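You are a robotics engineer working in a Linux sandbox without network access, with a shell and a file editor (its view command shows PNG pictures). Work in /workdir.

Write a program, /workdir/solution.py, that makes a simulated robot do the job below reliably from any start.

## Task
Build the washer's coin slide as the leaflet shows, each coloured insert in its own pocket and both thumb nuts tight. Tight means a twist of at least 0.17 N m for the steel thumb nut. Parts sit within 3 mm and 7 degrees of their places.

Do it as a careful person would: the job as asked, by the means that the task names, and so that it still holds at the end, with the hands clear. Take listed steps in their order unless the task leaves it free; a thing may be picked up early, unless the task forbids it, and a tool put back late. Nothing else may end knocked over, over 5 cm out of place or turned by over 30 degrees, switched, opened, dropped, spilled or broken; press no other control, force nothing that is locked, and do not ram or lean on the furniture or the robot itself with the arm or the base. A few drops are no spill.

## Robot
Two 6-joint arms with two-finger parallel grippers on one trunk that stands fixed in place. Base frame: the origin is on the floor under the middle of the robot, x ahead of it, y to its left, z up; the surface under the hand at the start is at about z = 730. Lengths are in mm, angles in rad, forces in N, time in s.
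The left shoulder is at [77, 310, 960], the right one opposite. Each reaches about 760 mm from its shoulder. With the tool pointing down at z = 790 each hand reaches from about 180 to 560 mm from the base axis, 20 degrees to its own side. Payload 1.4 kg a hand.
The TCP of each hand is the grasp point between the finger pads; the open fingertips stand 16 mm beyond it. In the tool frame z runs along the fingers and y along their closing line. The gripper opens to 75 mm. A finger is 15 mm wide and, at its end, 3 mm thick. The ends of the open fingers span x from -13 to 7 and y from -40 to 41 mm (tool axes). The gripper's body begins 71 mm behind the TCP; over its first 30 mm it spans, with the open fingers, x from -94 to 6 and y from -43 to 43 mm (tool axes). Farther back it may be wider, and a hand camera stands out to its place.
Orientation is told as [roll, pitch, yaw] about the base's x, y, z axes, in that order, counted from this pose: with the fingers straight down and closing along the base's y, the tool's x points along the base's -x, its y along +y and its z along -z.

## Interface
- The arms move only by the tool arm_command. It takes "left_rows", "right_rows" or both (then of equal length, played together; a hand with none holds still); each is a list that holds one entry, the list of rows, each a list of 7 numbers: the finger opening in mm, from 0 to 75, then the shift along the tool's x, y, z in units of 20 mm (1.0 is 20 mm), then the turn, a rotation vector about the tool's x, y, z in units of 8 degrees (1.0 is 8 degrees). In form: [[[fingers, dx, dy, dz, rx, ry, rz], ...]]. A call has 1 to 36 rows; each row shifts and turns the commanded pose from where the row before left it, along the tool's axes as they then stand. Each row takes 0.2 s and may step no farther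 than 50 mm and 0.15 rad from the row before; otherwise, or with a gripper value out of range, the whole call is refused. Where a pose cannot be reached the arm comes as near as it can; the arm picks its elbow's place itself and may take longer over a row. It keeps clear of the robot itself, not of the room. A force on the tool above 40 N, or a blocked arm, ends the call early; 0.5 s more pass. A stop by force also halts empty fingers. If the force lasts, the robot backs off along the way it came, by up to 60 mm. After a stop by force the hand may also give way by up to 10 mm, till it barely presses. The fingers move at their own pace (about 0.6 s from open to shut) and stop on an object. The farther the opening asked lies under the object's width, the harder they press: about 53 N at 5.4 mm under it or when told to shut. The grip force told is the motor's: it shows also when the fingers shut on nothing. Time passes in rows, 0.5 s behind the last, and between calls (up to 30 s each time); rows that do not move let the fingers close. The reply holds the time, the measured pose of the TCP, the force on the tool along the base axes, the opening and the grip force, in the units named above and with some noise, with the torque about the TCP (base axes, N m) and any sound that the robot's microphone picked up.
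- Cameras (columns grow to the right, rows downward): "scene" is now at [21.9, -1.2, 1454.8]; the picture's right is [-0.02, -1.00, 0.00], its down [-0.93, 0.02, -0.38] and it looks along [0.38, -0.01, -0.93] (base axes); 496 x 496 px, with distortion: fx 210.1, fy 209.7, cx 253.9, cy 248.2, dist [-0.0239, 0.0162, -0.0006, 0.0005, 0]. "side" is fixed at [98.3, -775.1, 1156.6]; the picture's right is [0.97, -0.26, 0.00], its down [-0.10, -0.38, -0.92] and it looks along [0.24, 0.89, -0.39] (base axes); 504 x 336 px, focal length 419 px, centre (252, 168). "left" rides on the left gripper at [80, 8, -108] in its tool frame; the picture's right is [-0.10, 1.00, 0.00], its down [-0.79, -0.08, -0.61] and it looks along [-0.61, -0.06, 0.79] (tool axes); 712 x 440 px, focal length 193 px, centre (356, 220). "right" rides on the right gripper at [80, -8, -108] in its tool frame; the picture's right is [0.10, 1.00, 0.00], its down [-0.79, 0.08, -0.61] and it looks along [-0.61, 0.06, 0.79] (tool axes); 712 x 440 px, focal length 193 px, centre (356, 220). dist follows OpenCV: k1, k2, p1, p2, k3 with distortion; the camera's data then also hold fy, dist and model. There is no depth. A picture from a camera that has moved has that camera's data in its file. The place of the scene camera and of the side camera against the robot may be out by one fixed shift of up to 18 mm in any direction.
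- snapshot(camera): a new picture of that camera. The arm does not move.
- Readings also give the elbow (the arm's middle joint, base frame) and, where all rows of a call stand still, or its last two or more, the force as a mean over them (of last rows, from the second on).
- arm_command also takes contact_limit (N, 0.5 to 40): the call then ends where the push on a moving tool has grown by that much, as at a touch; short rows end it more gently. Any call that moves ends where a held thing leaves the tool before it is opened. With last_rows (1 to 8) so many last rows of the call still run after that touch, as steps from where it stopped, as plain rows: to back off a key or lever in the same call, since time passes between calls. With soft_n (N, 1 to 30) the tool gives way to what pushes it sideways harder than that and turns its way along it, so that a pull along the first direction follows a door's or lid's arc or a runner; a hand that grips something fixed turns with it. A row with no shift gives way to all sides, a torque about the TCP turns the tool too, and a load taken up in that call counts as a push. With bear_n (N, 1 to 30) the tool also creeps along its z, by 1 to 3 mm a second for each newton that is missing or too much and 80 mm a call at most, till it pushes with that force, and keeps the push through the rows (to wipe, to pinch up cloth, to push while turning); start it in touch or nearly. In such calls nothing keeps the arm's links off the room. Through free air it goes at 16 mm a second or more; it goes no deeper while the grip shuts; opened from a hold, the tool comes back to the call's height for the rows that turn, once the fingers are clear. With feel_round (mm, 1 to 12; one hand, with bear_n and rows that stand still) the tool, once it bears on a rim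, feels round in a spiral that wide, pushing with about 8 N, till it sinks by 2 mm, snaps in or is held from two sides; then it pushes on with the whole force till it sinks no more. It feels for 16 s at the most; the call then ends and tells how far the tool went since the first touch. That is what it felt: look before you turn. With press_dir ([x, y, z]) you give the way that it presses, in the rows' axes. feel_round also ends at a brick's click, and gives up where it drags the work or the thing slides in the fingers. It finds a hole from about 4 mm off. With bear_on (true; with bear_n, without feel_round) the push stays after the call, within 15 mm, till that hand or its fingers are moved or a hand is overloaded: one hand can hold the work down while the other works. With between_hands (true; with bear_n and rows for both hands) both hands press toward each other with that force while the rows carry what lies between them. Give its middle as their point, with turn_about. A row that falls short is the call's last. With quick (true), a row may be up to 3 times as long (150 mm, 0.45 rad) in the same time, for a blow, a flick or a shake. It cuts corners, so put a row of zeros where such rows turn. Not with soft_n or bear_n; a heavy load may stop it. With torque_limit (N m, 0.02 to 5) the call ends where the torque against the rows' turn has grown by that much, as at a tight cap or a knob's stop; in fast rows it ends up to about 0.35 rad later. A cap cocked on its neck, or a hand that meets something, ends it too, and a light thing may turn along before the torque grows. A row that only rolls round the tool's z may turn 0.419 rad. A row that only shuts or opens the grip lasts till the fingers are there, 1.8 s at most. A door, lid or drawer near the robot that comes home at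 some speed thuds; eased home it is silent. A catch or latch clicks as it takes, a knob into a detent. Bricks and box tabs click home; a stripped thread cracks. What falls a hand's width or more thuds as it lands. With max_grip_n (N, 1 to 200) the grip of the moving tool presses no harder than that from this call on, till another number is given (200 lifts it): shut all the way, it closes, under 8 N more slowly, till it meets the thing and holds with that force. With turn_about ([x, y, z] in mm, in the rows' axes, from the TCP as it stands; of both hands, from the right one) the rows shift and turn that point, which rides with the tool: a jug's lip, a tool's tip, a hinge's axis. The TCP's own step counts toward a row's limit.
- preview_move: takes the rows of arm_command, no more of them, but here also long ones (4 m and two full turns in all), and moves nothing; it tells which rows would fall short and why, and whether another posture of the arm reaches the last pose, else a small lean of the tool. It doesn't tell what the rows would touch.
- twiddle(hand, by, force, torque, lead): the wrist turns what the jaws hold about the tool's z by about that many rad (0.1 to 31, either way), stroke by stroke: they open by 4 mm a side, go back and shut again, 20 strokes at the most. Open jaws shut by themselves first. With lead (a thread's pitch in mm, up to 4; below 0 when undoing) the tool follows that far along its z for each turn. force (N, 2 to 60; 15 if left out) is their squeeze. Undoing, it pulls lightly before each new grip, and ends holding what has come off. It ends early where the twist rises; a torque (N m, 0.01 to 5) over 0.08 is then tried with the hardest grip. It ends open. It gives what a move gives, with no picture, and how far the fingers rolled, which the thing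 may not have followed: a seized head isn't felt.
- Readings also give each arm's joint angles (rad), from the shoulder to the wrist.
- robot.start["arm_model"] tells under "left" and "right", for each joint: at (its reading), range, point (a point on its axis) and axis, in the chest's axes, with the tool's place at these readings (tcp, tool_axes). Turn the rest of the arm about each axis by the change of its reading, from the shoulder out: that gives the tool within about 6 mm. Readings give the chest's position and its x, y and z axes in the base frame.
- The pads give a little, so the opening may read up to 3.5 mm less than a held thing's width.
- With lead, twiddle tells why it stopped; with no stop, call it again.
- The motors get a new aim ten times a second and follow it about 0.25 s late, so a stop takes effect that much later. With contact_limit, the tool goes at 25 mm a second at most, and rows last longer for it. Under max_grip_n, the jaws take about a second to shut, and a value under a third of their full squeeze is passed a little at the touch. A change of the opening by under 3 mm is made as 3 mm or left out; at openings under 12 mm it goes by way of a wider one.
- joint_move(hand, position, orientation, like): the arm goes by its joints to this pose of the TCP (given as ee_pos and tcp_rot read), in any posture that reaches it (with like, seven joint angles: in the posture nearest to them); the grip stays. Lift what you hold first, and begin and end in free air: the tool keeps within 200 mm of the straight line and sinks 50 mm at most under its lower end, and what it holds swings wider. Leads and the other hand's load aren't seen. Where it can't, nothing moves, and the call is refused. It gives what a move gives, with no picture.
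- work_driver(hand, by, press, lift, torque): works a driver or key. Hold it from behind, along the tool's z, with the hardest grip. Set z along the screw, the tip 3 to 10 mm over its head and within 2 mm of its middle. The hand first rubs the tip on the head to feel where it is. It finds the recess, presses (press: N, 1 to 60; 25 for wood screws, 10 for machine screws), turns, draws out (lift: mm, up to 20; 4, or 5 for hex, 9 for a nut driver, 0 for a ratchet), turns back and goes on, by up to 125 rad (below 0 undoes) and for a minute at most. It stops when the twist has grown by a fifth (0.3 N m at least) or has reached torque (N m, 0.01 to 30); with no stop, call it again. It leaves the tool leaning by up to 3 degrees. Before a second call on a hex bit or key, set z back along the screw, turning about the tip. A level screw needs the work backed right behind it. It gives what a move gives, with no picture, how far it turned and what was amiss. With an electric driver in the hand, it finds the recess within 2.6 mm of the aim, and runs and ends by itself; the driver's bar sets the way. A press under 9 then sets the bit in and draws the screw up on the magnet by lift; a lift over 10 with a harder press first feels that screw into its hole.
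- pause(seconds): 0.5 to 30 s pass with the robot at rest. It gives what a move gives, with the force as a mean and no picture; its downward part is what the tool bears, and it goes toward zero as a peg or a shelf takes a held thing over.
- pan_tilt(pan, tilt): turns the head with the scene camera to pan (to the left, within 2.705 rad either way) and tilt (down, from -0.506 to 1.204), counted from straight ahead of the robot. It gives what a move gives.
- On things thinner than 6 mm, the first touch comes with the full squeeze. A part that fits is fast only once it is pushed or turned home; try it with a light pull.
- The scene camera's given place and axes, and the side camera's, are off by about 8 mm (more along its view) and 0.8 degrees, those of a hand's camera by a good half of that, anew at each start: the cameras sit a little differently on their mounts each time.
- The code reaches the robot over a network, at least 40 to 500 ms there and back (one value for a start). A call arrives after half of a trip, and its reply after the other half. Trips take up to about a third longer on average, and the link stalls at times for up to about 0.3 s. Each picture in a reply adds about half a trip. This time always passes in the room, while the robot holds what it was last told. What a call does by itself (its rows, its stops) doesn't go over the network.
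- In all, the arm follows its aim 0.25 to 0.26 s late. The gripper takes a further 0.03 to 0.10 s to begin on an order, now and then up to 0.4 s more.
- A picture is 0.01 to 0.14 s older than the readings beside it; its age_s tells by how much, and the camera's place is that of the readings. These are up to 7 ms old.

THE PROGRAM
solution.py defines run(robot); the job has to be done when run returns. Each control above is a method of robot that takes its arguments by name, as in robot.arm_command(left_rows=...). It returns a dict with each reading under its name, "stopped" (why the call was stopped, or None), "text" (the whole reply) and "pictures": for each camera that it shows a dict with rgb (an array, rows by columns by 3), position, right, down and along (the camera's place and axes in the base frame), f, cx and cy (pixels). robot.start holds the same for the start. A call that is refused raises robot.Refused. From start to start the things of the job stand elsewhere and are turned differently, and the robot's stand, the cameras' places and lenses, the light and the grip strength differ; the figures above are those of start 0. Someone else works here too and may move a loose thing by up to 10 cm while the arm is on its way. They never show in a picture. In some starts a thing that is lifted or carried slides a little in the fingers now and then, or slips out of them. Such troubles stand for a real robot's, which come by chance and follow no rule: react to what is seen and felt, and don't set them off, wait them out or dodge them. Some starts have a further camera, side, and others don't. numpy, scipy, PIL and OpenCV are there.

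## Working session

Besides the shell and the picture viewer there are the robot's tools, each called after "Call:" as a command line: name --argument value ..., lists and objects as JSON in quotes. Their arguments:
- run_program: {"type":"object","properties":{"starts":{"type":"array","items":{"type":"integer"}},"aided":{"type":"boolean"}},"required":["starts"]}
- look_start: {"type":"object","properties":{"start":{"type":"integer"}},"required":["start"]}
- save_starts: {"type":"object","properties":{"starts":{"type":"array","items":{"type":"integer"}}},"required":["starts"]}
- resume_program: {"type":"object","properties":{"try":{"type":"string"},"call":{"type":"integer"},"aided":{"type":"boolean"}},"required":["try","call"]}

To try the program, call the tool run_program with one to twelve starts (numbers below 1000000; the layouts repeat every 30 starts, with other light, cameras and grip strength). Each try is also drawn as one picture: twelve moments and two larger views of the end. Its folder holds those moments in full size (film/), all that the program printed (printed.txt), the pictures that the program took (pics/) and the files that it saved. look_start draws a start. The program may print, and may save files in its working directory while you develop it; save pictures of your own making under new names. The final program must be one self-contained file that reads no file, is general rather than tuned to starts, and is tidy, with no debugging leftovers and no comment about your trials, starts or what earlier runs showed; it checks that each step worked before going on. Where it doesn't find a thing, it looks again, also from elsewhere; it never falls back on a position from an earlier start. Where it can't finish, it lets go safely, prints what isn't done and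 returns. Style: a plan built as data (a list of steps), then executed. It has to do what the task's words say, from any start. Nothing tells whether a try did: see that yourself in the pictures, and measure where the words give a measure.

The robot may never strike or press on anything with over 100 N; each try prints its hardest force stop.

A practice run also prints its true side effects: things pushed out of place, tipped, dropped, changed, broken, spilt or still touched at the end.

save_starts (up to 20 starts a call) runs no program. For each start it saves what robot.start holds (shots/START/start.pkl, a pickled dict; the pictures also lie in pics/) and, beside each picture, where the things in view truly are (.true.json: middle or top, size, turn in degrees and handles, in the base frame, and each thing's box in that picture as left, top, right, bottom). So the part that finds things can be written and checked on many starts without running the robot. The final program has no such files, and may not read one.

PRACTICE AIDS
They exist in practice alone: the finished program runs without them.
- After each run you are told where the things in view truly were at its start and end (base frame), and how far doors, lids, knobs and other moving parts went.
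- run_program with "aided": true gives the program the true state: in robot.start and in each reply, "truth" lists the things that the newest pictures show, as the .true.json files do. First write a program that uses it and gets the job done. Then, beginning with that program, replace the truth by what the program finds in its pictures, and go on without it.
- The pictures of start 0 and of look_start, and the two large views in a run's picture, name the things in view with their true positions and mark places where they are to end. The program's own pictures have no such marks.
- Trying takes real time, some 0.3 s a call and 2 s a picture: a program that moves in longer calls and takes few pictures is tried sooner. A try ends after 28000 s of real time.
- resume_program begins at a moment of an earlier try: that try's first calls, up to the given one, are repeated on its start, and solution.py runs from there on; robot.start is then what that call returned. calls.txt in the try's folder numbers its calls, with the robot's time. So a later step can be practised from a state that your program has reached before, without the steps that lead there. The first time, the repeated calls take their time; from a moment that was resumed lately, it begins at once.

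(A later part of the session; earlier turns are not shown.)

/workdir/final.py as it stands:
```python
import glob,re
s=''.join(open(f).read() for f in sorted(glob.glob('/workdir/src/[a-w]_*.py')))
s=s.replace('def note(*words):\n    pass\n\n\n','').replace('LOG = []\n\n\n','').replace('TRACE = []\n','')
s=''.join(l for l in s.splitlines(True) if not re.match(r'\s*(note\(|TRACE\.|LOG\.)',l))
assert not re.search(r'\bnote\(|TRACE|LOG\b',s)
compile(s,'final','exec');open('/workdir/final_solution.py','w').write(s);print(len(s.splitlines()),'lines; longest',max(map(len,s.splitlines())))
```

```bash
cd /workdir; for r in 80 89; do echo == $r; grep -E "SLID|CAUGHT|centred|MISHAP" runs/036_start$r/notes.txt | cut -c1-90; awk '/MOVE coin carrier/{f=1} f&&/arrive|hover|down/{print} /TIME coin/{exit}' runs/036_start$r/notes.txt | cut -c1-70; done; echo; awk '/MOVE ratchet/{f=1} f; /TIME ratchet/{exit}' runs/036_start80/notes.txt | grep -E "MOVE|down|closed|placed|SLID" -B1 | grep -v "^--" | grep -v track| cut -c1-130
```

```text
== 80
130 MISHAP the guide roller is not there
239 SLID [0.1 -1.6 -0.5|2.6 0.0 -0.1]
586 centred [5.0 -2.2 7.4|-0.5 -1.2 0.2]
196 arrive [0.9 1.5 6.3|0.2 -0.7 0.2] above 45
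198 hover [0.9 0.7 4.3|0.0 -0.5 0.1]
202 hover [1.0 0.4 4.0|-0.0 -0.5 0.1]
204 hover [-0.0 0.1 0.1|-0.1 -0.1 -0.1]
206 down [2.1 0.5 -0.6|0.2 -0.3 0.1] [-0.27 -0.13 0.00] [0.00 0.00 0.0
208 hover [0.1 0.1 -1.2|-0.2 -0.2 -0.1]
210 down [-1.0 -0.4 -8.9|-0.1 0.7 0.1] [-1.22 -0.38 0.00] [0.00 0.00 0
212 down [-1.2 0.0 -6.3|-0.0 0.9 0.2] [-1.22 -0.38 0.00] [0.00 0.00 0.
== 89
95 SLID [-0.0 -0.2 -2.2|0.1 -0.4 -0.0]
351 SLID [-2.0 -0.0 -3.0|-0.0 0.1 0.0]
355 SLID [2.0 0.0 2.9|0.0 -0.1 -0.0]
405 centred [1.0 1.6 2.0|0.2 -0.1 0.1]
202 arrive [-4.3 1.7 5.4|0.2 -0.1 1.5] above 45
204 hover [3.5 -1.6 3.8|0.0 -0.4 -0.3]
208 hover [0.7 0.1 3.0|0.4 0.1 0.4]
212 hover [-0.3 0.1 -1.2|0.4 0.6 -0.0]
214 down [-0.9 -0.3 -8.8|-0.7 0.1 0.0] [-0.24 -0.18 0.00] [0.00 0.00 0
216 down [-0.1 0.3 -6.2|-0.7 0.1 0.0] [-0.24 -0.18 0.00] [0.00 0.00 0.

226 MOVE ratchet bar right [-187 -259 11] True True 2.04 12.00 [0.38 -0.00 -0.92] [0.38 0.00 -0.92]
233 width 11.70 12.00 34.20
234 closed 0.41 [0.03 0.24 -0.00] [-0.00 0.00 0.00] #106(0.64) T[1 -0 -0.9] tilt0
239 hold 0.38 #108(0.56) T[1 1 0.1] tilt1
239 SLID [0.1 -1.6 -0.5|2.6 0.0 -0.1]
249 hold 0.39 #111(0.56) T[0 1 0.2] tilt2
249 down [1.3 0.3 0.1|0.8 -0.7 -0.1] [-0.26 -0.15 0.00] [0.00 0.00 0.00]
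272 hold 0.37 #117(0.55) T[0 1 0.5] tilt2
272 down [1.2 0.4 -0.2|0.9 -0.6 -0.3] [-0.83 -0.30 -0.00] [0.00 0.00 0.00]
283 hold 0.39 #121(0.54) T[0 1 0.6] tilt1
283 down [2.2 1.7 -0.3|1.3 -1.0 0.3] [-1.37 -0.47 0.00] [0.00 0.00 0.00]
289 hold 0.38 #124(0.55) T[1 1 0.5] tilt2
289 down [3.9 1.1 -0.2|1.1 -1.3 0.0] [-2.35 -1.25 0.00] [1.05 0.76 0.00]
312 hold 0.38 #130(0.54) T[1 1 0.7] tilt1
312 down [0.4 0.8 -0.4|1.1 -0.4 0.2] [-2.50 -1.43 0.00] [-0.40 1.24 0.00]
318 hold 0.37 #133(0.56) T[1 1 0.5] tilt1
318 down [-1.5 -0.3 -1.2|0.8 0.0 0.1] [-2.50 -1.24 0.00] [-1.30 0.00 0.00]
326 hold 0.33 #136(0.56) T[1 1 0.4] tilt2
326 down [-2.5 -1.6 -0.1|0.4 0.2 0.3] [-2.41 -1.12 0.00] [-0.40 -1.24 0.00]
332 hold 0.33 #139(0.55) T[1 0 1.1] tilt2
332 down [0.4 -1.3 -6.8|0.3 0.0 -0.0] [-1.49 -0.97 0.00] [1.05 -0.76 0.00]
335 refit ratchet bar 0.51 [0.30 -1.16 0.10] #140(0.57) T[1 0 0.2] tilt0
335 placed [0.3 -1.2 0.1|0.2 -0.0 -0.1]
```

```bash
cd /workdir && python final.py && cp final_solution.py solution.py && cp solution.py solution_run37.py && rm -rf src_run37 && cp -r src src_run37 && python -m py_compile solution.py && (python -m pyflakes solution.py 2>/dev/null; grep -cE "note\(|pickle|truth|open\(" solution.py); ls runs | sed 's/.*start//' | sort -nu | paste -sd' '; cat ends.py endviews.py; head -c 600 ends.txt
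```

```text
2561 lines; longest 120
0
0 1 2 3 4 5 6 7 8 9 10 11 12 13 14 15 16 17 18 19 21 22 24 28 30 31 33 34 35 36 37 39 40 41 42 43 54 56 58 60 62 63 67 74 80 81 83 84 85 87 89
import numpy as np,sys
N=dict(C=[(0,-56.5)],R=[(a,b) for a in(39,-39) for b in(30,-30)],S=[(19,69),(-19,69)],T=[(0,-15.5)],Y=[(19,-109.5),(-19,-63.5)],K=[(19,-63.5),(-19,-109.5)],B=[(0,-63.5)],G=[(0,-109.5)],V=[(0,26)],P=[(0,39)])
for l in open(sys.argv[1]):
    s,r=l.strip().split('|');P=[(x.split()[0],np.array(x.split()[1:],float)) for x in r.split(';')]
    o=np.mean([v[:2] for k,v in P if k=='R'],0);a=np.radians(P[0][1][3]+90)
    for _ in range(2):
        z=[(k,complex(*(v[:2]-o))*np.exp(-1j*a),v) for k,v in P];m=[(k,w,min((complex(*n) for n in N[k]),key=lambda n:abs(n-w)),v) for k,w,v in z]
        a+=np.angle(sum(w*n.conjugate() for k,w,n,v in m if k in'RS'))
    print(s,'worst mm %.1f %s'%max((abs(w-n),k) for k,w,n,v in m),'worst deg %.1f %s'%max((abs((v[3]-np.degrees(a))%180-90),k) for k,w,n,v in m if len(v)>3),'carrier y %.1f'%m[0][1].imag)
import sys,glob,cv2,numpy as np,re
row=[]
for r in sys.argv[1:]:
    num=lambda x:int(x.split('/')[-1].split('_')[0])
    f=sorted(glob.glob(f'/workdir/runs/{r}/pics/*_left.png')+glob.glob(f'/workdir/runs/{r}/pics/*_right.png'),key=num)
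    for x in f[-3:]:
        im=cv2.resize(cv2.imread(x)[0:270,116:596],None,fx=.66,fy=.66,interpolation=cv2.INTER_AREA);cv2.putText(im,r[9:],(3,14),0,.5,(0,255,255),2);row.append(im)
cv2.imwrite('/workdir/v/a.png',np.vstack([np.hstack(row[k:k+3]) for k in range(0,len(row),3)]))
80|C 553 -47 777 -89;R 514 -21 769;R 513 39 769;R 591 40 769;R 592 -20 769;S 570 79 768 -89;S 532 79 768 -89;T 552 -6 773 91;Y 534 -54 776 90;K 572 -53 776 -90;B 552 -54 776 91;G 553 -100 776 91;K 535 -100 776 93;Y 573 -100 776 -90;V 553 36 799 -88;P 552 49 817 -89
81|C 572 29 777 -96;R 542 120 769;R 620 112 769;R 536 60 769;R 614 52 769;S 567 156 768 84;S 603 151 768 84;T 576 70 773 -96;Y 586 -25 776 -96;K 547 -21 776 84;B 571 23 776 84;G 567 -23 776 84;K 590 21 776 -96;Y 553 24 776 84;V 581 112 799 -95;P 583 125 817 -95
83|C 486 131 777 -83;R 437 212 769;R 522 162 769;R 445 153 769;R 515 222
```

Call:
run_program --starts '[100,101,102,103,104,105]'

```text
start 100: the program ran to its end; ended at 2101 s after 859 calls; force stops 0; side effects: none; picture: runs/037_start100/film.png
truly, at the start (base frame, mm): coin carrier middle [384.0, 70.0, 765.0], turned -91.0 degrees; guide roller middle [448.0, 141.0, 749.0], turned 145.0 degrees; guide roller middle [543.0, 329.0, 749.0], turned -114.0 degrees; guide roller middle [631.0, 229.0, 749.0], turned -79.0 degrees; guide roller middle [645.0, 143.0, 749.0], turned -71.0 degrees; return spring middle [464.0, 383.0, 748.0], turned 1.0 degrees; return spring middle [621.0, 444.0, 738.0], turned -23.0 degrees; ratchet bar middle [341.0, -89.0, 750.0], turned 129.0 degrees; yellow coin insert middle [584.0, -232.0, 753.0], turned -132.0 degrees; black blank insert middle [321.0, 50.0, 753.0], turned 31.0 degrees; blue coin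 insert middle [449.0, -286.0, 734.0], turned 21.0 degrees; green coin insert middle [638.0, -153.0, 753.0], turned 106.0 degrees; black blank insert middle [464.0, -140.0, 753.0], turned -158.0 degrees; yellow coin insert middle [328.0, -278.0, 734.0], turned -24.0 degrees; chute cover middle [392.0, 291.0, 761.0], turned -91.0 degrees; price plate middle [414.0, -191.0, 761.0], turned -91.0 degrees
truly, at the end (base frame, mm): coin carrier middle [538.0, 41.0, 777.0], turned -91.0 degrees; guide roller middle [578.0, 67.0, 769.0], turned 102.0 degrees; guide roller middle [501.0, 68.0, 769.0], turned -141.0 degrees; guide roller middle [578.0, 128.0, 769.0], turned -116.0 degrees; guide roller middle [501.0, 129.0, 769.0], turned -118.0 degrees; return spring middle [559.0, 166.0, 768.0], turned -91.0 degrees; return spring middle [522.0, 168.0, 768.0], turned -91.0 degrees; ratchet bar middle [538.0, 82.0, 773.0], turned 89.0 degrees; yellow coin insert middle [557.0, -12.0, 776.0], turned -91.0 degrees; black blank insert middle [557.0, 34.0, 776.0], turned 88.0 degrees; blue coin insert middle [538.0, 34.0, 776.0], turned 90.0 degrees; green coin insert middle [538.0, -11.0, 776.0], turned 89.0 degrees; black blank insert middle [519.0, -11.0, 776.0], turned -90.0 degrees; yellow coin insert middle [520.0, 34.0, 776.0], turned 89.0 degrees; chute cover middle [539.0, 123.0, 799.0], turned -91.0 degrees; price plate middle [540.0, 137.0, 817.0], turned -91.0 degrees
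 222 s: the guide roller is in place
 269 s: the guide roller is in place
 319 s: the guide roller is in place
 358 s: the guide roller is in place
 424 s: the coin carrier is in place
 476 s: the ratchet bar is in place
 515 s: the return spring is in place
 576 s: the return spring is in place
 614 s: the black insert is in place
 659 s: the yellow insert is in place
 762 s: the blue insert is in place
 840 s: the green insert is in place
 935 s: the yellow insert is in place
1007 s: the black insert is in place
1072 s: the chute cover is in place
1535 s: the nut holds against 0.32 N m
1544 s: the thumb nut is in place
1995 s: the nut holds against 0.39 N m
2004 s: the thumb nut is in place
2081 s: the price plate is in place
The coin slide is built and both nuts are tight.

start 101: the program ran to its end; ended at 2051 s after 861 calls; force stops 0; side effects: none; picture: runs/037_start101/film.png
truly, at the start (base frame, mm): coin carrier middle [322.0, 30.0, 762.0], turned -91.0 degrees; guide roller middle [616.0, 212.0, 749.0], turned -135.0 degrees; guide roller middle [481.0, 409.0, 739.0], turned 6.0 degrees; guide roller middle [519.0, 332.0, 749.0], turned 28.0 degrees; guide roller middle [626.0, 390.0, 739.0], turned 30.0 degrees; return spring middle [418.0, 289.0, 748.0], turned 17.0 degrees; return spring middle [599.0, 322.0, 748.0], turned -61.0 degrees; ratchet bar middle [279.0, -249.0, 736.0], turned -106.0 degrees; yellow coin insert middle [616.0, -66.0, 753.0], turned 36.0 degrees; black blank insert middle [431.0, -85.0, 753.0], turned 74.0 degrees; blue coin insert middle [505.0, -305.0, 743.0], turned 90.0 degrees; green coin insert middle [438.0, -144.0, 753.0], turned -23.0 degrees; black blank insert middle [531.0,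 -296.0, 734.0], turned 170.0 degrees; yellow coin insert middle [435.0, -186.0, 753.0], turned 118.0 degrees; chute cover middle [346.0, 214.0, 761.0], turned -2.0 degrees; price plate middle [408.0, -215.0, 761.0], turned -88.0 degrees
truly, at the end (base frame, mm): coin carrier middle [520.0, 23.0, 777.0], turned -88.0 degrees; guide roller middle [556.0, 111.0, 769.0], turned 170.0 degrees; guide roller middle [481.0, 48.0, 769.0], turned -42.0 degrees; guide roller middle [478.0, 108.0, 769.0], turned 36.0 degrees; guide roller middle [559.0, 51.0, 769.0], turned 46.0 degrees; return spring middle [496.0, 147.0, 768.0], turned -88.0 degrees; return spring middle [535.0, 149.0, 768.0], turned -88.0 degrees; ratchet bar middle [518.0, 64.0, 773.0], turned 92.0 degrees; yellow coin insert middle [541.0, -30.0, 776.0], turned 92.0 degrees; black blank insert middle [539.0, 17.0, 776.0], turned 91.0 degrees; blue coin insert middle [520.0, 15.0, 776.0], turned 92.0 degrees; green coin insert middle [522.0, -30.0, 776.0], turned -88.0 degrees; black blank insert middle [503.0, -31.0, 776.0], turned -88.0 degrees; yellow coin insert middle [501.0, 16.0, 776.0], turned 92.0 degrees; chute cover middle [517.0, 104.0, 799.0], turned -88.0 degrees; price plate middle [517.0, 117.0, 817.0], turned -88.0 degrees
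 199 s: the guide roller is in place
 321 s: the guide roller is in place
 363 s: the guide roller is in place
 431 s: the guide roller is in place
 556 s: the coin carrier is in place
 714 s: the ratchet bar is in place
 758 s: the return spring is in place
 808 s: the return spring is in place
 857 s: the black insert is in place
 903 s: the yellow insert is in place
 994 s: the blue insert is in place
1038 s: the green insert is in place
1072 s: the yellow insert is in place
1160 s: the black insert is in place
1233 s: the chute cover is in place
1632 s: the nut holds against 0.35 N m
1644 s: the thumb nut is in place
1942 s: the nut holds against 0.38 N m
1950 s: the thumb nut is in place
2030 s: the price plate is in place
The coin slide is built and both nuts are tight.

start 102: the program ran to its end; ended at 2169 s after 807 calls; force stops 0; side effects: none; picture: runs/037_start102/film.png
truly, at the start (base frame, mm): coin carrier middle [238.0, 48.0, 765.0], turned -91.0 degrees; guide roller middle [499.0, 323.0, 749.0], turned 22.0 degrees; guide roller middle [328.0, 404.0, 739.0], turned -176.0 degrees; guide roller middle [483.0, 150.0, 749.0], turned 68.0 degrees; guide roller middle [509.0, 396.0, 739.0], turned -24.0 degrees; return spring middle [442.0, 368.0, 748.0], turned 34.0 degrees; return spring middle [361.0, 272.0, 748.0], turned 21.0 degrees; ratchet bar middle [248.0, -287.0, 748.0], turned -95.0 degrees; yellow coin insert middle [403.0, -301.0, 734.0], turned -7.0 degrees; black blank insert middle [407.0, 201.0, 753.0], turned -179.0 degrees; blue coin insert middle [229.0, -218.0, 753.0], turned -20.0 degrees; green coin insert middle [183.0, -263.0, 753.0], turned -148.0 degrees; black blank insert middle [498.0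, 89.0, 753.0], turned 6.0 degrees; yellow coin insert middle [484.0, -135.0, 753.0], turned -167.0 degrees; chute cover middle [246.0, 268.0, 761.0], turned -91.0 degrees; price plate middle [267.0, -213.0, 761.0], turned -91.0 degrees
truly, at the end (base frame, mm): coin carrier middle [393.0, 19.0, 777.0], turned -91.0 degrees; guide roller middle [431.0, 46.0, 769.0], turned -130.0 degrees; guide roller middle [354.0, 106.0, 769.0], turned -1.0 degrees; guide roller middle [432.0, 105.0, 769.0], turned 82.0 degrees; guide roller middle [354.0, 46.0, 769.0], turned 179.0 degrees; return spring middle [413.0, 143.0, 768.0], turned -91.0 degrees; return spring middle [375.0, 144.0, 768.0], turned -91.0 degrees; yellow coin insert middle [374.0, 13.0, 776.0], turned 89.0 degrees; black blank insert middle [373.0, -34.0, 776.0], turned -91.0 degrees; blue coin insert middle [393.0, 13.0, 776.0], turned -91.0 degrees; green coin insert middle [392.0, -34.0, 776.0], turned 89.0 degrees; black blank insert middle [412.0, 12.0, 776.0], turned 89.0 degrees; yellow coin insert middle [411.0, -34.0, 776.0], turned -91.0 degrees; chute cover middle [393.0, 102.0, 799.0], turned -91.0 degrees; price plate middle [394.0, 115.0, 817.0], turned -91.0 degrees; steel thumb nut middle [353.0, 76.0, 800.0], turned 76.0 degrees
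 218 s: the guide roller is in place
 262 s: the guide roller is in place
 333 s: the guide roller is in place
 390 s: the guide roller is in place
 455 s: the coin carrier is in place
 526 s: the ratchet bar slipped; trying again
 704 s: the ratchet bar is in place
 758 s: the return spring is in place
 805 s: the return spring is in place
 849 s: the black insert is in place
 902 s: the yellow insert is in place
 949 s: the blue insert is in place
1077 s: the green insert is in place
1177 s: the yellow insert is in place
1238 s: the black insert is in place
1300 s: the chute cover is in place
1694 s: the nut holds against 0.42 N m
1702 s: the thumb nut is in place
1713 s: the thumb nut is not there; trying again
2052 s: the nut holds against 0.34 N m
2060 s: the thumb nut is in place
2136 s: the price plate is in place
The coin slide is built and both nuts are tight.

start 103: the program ran to its end; ended at 679 s after 351 calls; force stops 0; side effects: none; picture: runs/037_start103/film.png
truly, at the start (base frame, mm): coin carrier middle [343.0, -182.0, 760.0], turned -98.0 degrees; guide roller middle [652.0, -33.0, 749.0], turned 1.0 degrees; guide roller middle [661.0, 284.0, 739.0], turned 176.0 degrees; guide roller middle [389.0, 258.0, 749.0], turned 116.0 degrees; guide roller middle [434.0, 103.0, 749.0], turned -6.0 degrees; return spring middle [350.0, 51.0, 748.0], turned 4.0 degrees; return spring middle [459.0, 147.0, 748.0], turned 157.0 degrees; ratchet bar middle [478.0, -372.0, 750.0], turned 53.0 degrees; yellow coin insert middle [448.0, -314.0, 753.0], turned -112.0 degrees; black blank insert middle [536.0, -276.0, 753.0], turned -144.0 degrees; blue coin insert middle [628.0, -208.0, 753.0], turned -101.0 degrees; green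 coin insert middle [664.0, -159.0, 753.0], turned -58.0 degrees; black blank insert middle [556.0, -380.0, 753.0], turned -152.0 degrees; yellow coin insert middle [419.0, -369.0, 753.0], turned 5.0 degrees; chute cover middle [525.0, 280.0, 755.0], turned 46.0 degrees; price plate middle [425.0, -309.0, 761.0], turned -94.0 degrees
truly, at the end (base frame, mm): coin carrier middle [343.0, -182.0, 760.0], turned -98.0 degrees; guide roller middle [652.0, -33.0, 749.0], turned 1.0 degrees; guide roller middle [661.0, 284.0, 739.0], turned 176.0 degrees; guide roller middle [605.0, -62.0, 769.0], turned 96.0 degrees; guide roller middle [608.0, -2.0, 769.0], turned 26.0 degrees; return spring middle [350.0, 51.0, 748.0], turned 4.0 degrees; return spring middle [459.0, 147.0, 748.0], turned 157.0 degrees; ratchet bar middle [478.0, -372.0, 750.0], turned 53.0 degrees; yellow coin insert middle [448.0, -314.0, 753.0], turned -112.0 degrees; black blank insert middle [536.0, -276.0, 753.0], turned -144.0 degrees; blue coin insert middle [628.0, -208.0, 753.0], turned -101.0 degrees; green coin insert middle [664.0, -159.0, 753.0], turned -58.0 degrees; black blank insert middle [556.0, -380.0, 753.0], turned -152.0 degrees; yellow coin insert middle [419.0, -369.0, 753.0], turned 5.0 degrees; chute cover middle [525.0, 280.0, 755.0], turned 46.0 degrees; price plate middle [425.0, -309.0, 761.0], turned -94.0 degrees
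 192 s: the guide roller is in place
 237 s: the guide roller is in place
 237 s: there is no way to take the guide roller; trying again
 259 s: there is no way to take the guide roller; trying again
 281 s: there is no way to take the guide roller; trying again
 298 s: there is no way to take the guide roller; trying again
 316 s: there is no way to take the guide roller; trying again
 334 s: there is no way to take the guide roller; trying again
 352 s: there is no way to take the guide roller; trying again
 369 s: there is no way to take the guide roller; trying again
 388 s: there is no way to take the guide roller; trying again
 405 s: there is no way to take the guide roller; trying again
 424 s: there is no way to take the guide roller; trying again
 441 s: there is no way to take the guide roller; trying again
 459 s: there is no way to take the guide roller; trying again
 477 s: there is no way to take the guide roller; trying again
 496 s: there is no way to take the guide roller; trying again
 513 s: there is no way to take the guide roller; trying again
 531 s: there is no way to take the guide roller; trying again
 549 s: there is no way to take the guide roller; trying again
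 567 s: there is no way to take the guide roller; trying again
 584 s: there is no way to take the guide roller; trying again
 602 s: there is no way to take the guide roller; trying again
 620 s: there is no way to take the guide roller; trying again
 638 s: there is no way to take the guide roller; trying again
 656 s: there is no way to take the guide roller; trying again
Stopped: the guide roller would not go to its place
Not done: guide roller, guide roller, coin carrier, ratchet bar, return spring, return spring, black insert, yellow insert, blue insert, green insert, yellow insert, black insert, chute cover, thumb nut, thumb nut, price plate

start 104: the program ran to its end; ended at 1979 s after 828 calls; force stops 0; side effects: none; picture: runs/037_start104/film.png
truly, at the start (base frame, mm): coin carrier middle [373.0, 68.0, 765.0], turned -91.0 degrees; guide roller middle [369.0, 191.0, 749.0], turned -5.0 degrees; guide roller middle [287.0, 264.0, 739.0], turned 67.0 degrees; guide roller middle [629.0, 51.0, 749.0], turned -32.0 degrees; guide roller middle [585.0, 244.0, 749.0], turned -7.0 degrees; return spring middle [461.0, 349.0, 748.0], turned -110.0 degrees; return spring middle [523.0, 267.0, 748.0], turned 63.0 degrees; ratchet bar middle [338.0, -232.0, 750.0], turned 106.0 degrees; yellow coin insert middle [438.0, -224.0, 753.0], turned -32.0 degrees; black blank insert middle [430.0, -72.0, 753.0], turned 31.0 degrees; blue coin insert middle [391.0, -265.0, 743.0], turned 166.0 degrees; green coin insert middle [538.0, -246.0, 753.0], turned -73.0 degrees; black blank insert middle [626.0, 11.0, 753.0], turned -35.0 degrees; yellow coin insert middle [657.0, -207.0, 734.0], turned 78.0 degrees; chute cover middle [367.0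, 319.0, 760.0], turned -92.0 degrees; price plate middle [403.0, -192.0, 761.0], turned -91.0 degrees
truly, at the end (base frame, mm): coin carrier middle [527.0, 40.0, 777.0], turned -90.0 degrees; guide roller middle [567.0, 66.0, 769.0], turned -59.0 degrees; guide roller middle [489.0, 68.0, 769.0], turned -51.0 degrees; guide roller middle [567.0, 126.0, 769.0], turned -64.0 degrees; guide roller middle [489.0, 127.0, 769.0], turned -54.0 degrees; return spring middle [548.0, 165.0, 768.0], turned 89.0 degrees; return spring middle [510.0, 166.0, 768.0], turned -91.0 degrees; ratchet bar middle [527.0, 82.0, 773.0], turned 89.0 degrees; yellow coin insert middle [546.0, -13.0, 776.0], turned -91.0 degrees; black blank insert middle [508.0, -13.0, 776.0], turned 89.0 degrees; blue coin insert middle [528.0, 33.0, 776.0], turned 90.0 degrees; green coin insert middle [527.0, -12.0, 776.0], turned -90.0 degrees; black blank insert middle [546.0, 32.0, 776.0], turned -90.0 degrees; yellow coin insert middle [509.0, 34.0, 776.0], turned 90.0 degrees; chute cover middle [527.0, 122.0, 799.0], turned -91.0 degrees; price plate middle [528.0, 135.0, 817.0], turned -90.0 degrees
 201 s: the guide roller is in place
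 265 s: the guide roller is in place
 319 s: the guide roller is in place
 361 s: the guide roller is in place
 411 s: the coin carrier is in place
 458 s: the ratchet bar is in place
 507 s: the return spring is in place
 551 s: the return spring is in place
 602 s: the black insert is in place
 651 s: the yellow insert is in place
 732 s: the blue insert is in place
 792 s: the green insert is in place
1062 s: the yellow insert is in place
1107 s: the black insert is in place
1150 s: the chute cover slipped; trying again
1262 s: the chute cover is in place
1606 s: the nut holds against 0.37 N m
1614 s: the thumb nut is in place
1869 s: the nut holds against 0.34 N m
1877 s: the thumb nut is in place
1960 s: the price plate is in place
The coin slide is built and both nuts are tight.

start 105: the program ran to its end; ended at 1587 s after 753 calls; force stops 0; side effects: none; picture: runs/037_start105/film.png
truly, at the start (base frame, mm): coin carrier middle [306.0, 88.0, 765.0], turned -96.0 degrees; guide roller middle [521.0, -104.0, 749.0], turned -93.0 degrees; guide roller middle [570.0, 251.0, 749.0], turned 168.0 degrees; guide roller middle [554.0, 187.0, 749.0], turned -144.0 degrees; guide roller middle [403.0, 381.0, 749.0], turned 168.0 degrees; return spring middle [465.0, 324.0, 748.0], turned 23.0 degrees; return spring middle [612.0, 350.0, 738.0], turned 52.0 degrees; ratchet bar middle [430.0, -249.0, 750.0], turned -36.0 degrees; yellow coin insert middle [244.0, -277.0, 734.0], turned 178.0 degrees; black blank insert middle [495.0, -247.0, 753.0], turned 158.0 degrees; blue coin insert middle [334.0, -253.0, 753.0], turned 123.0 degrees; green coin insert middle [554.0, -210.0, 753.0], turned -129.0 degrees; black blank insert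 middle [230.0, -72.0, 753.0], turned -21.0 degrees; yellow coin insert middle [340.0, -116.0, 753.0], turned -68.0 degrees; chute cover middle [315.0, 281.0, 761.0], turned -91.0 degrees; price plate middle [333.0, -200.0, 761.0], turned -91.0 degrees
truly, at the end (base frame, mm): coin carrier middle [459.0, 31.0, 777.0], turned -91.0 degrees; guide roller middle [499.0, 57.0, 769.0], turned -81.0 degrees; guide roller middle [423.0, 119.0, 769.0], turned -8.0 degrees; guide roller middle [500.0, 117.0, 769.0], turned -161.0 degrees; guide roller middle [421.0, 59.0, 769.0], turned 7.0 degrees; return spring middle [481.0, 157.0, 768.0], turned -91.0 degrees; return spring middle [443.0, 157.0, 768.0], turned -91.0 degrees; ratchet bar middle [460.0, 73.0, 773.0], turned 89.0 degrees; yellow coin insert middle [440.0, 25.0, 776.0], turned -91.0 degrees; black blank insert middle [438.0, -22.0, 776.0], turned 89.0 degrees; blue coin insert middle [459.0, 25.0, 776.0], turned -91.0 degrees; green coin insert middle [459.0, -21.0, 776.0], turned -91.0 degrees; black blank insert middle [478.0, 23.0, 776.0], turned -91.0 degrees; yellow coin insert middle [477.0, -22.0, 776.0], turned -92.0 degrees; chute cover middle [461.0, 114.0, 799.0], turned -91.0 degrees; price plate middle [462.0, 127.0, 817.0], turned -91.0 degrees
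 176 s: the guide roller is in place
 237 s: the guide roller is in place
 281 s: the guide roller is in place
 311 s: the guide roller is in place
 360 s: the coin carrier is in place
 415 s: the ratchet bar is in place
 458 s: the return spring is in place
 509 s: the return spring is in place
 551 s: the black insert is in place
 581 s: the yellow insert is in place
 640 s: the blue insert is in place
 672 s: the green insert is in place
 755 s: the yellow insert is in place
 826 s: the black insert is in place
 891 s: the chute cover is in place
1142 s: the nut holds against 0.41 N m
1149 s: the thumb nut is in place
1494 s: the nut holds against 0.35 N m
1502 s: the thumb nut is in place
1569 s: the price plate is in place
The coin slide is built and both nuts are tight.
```

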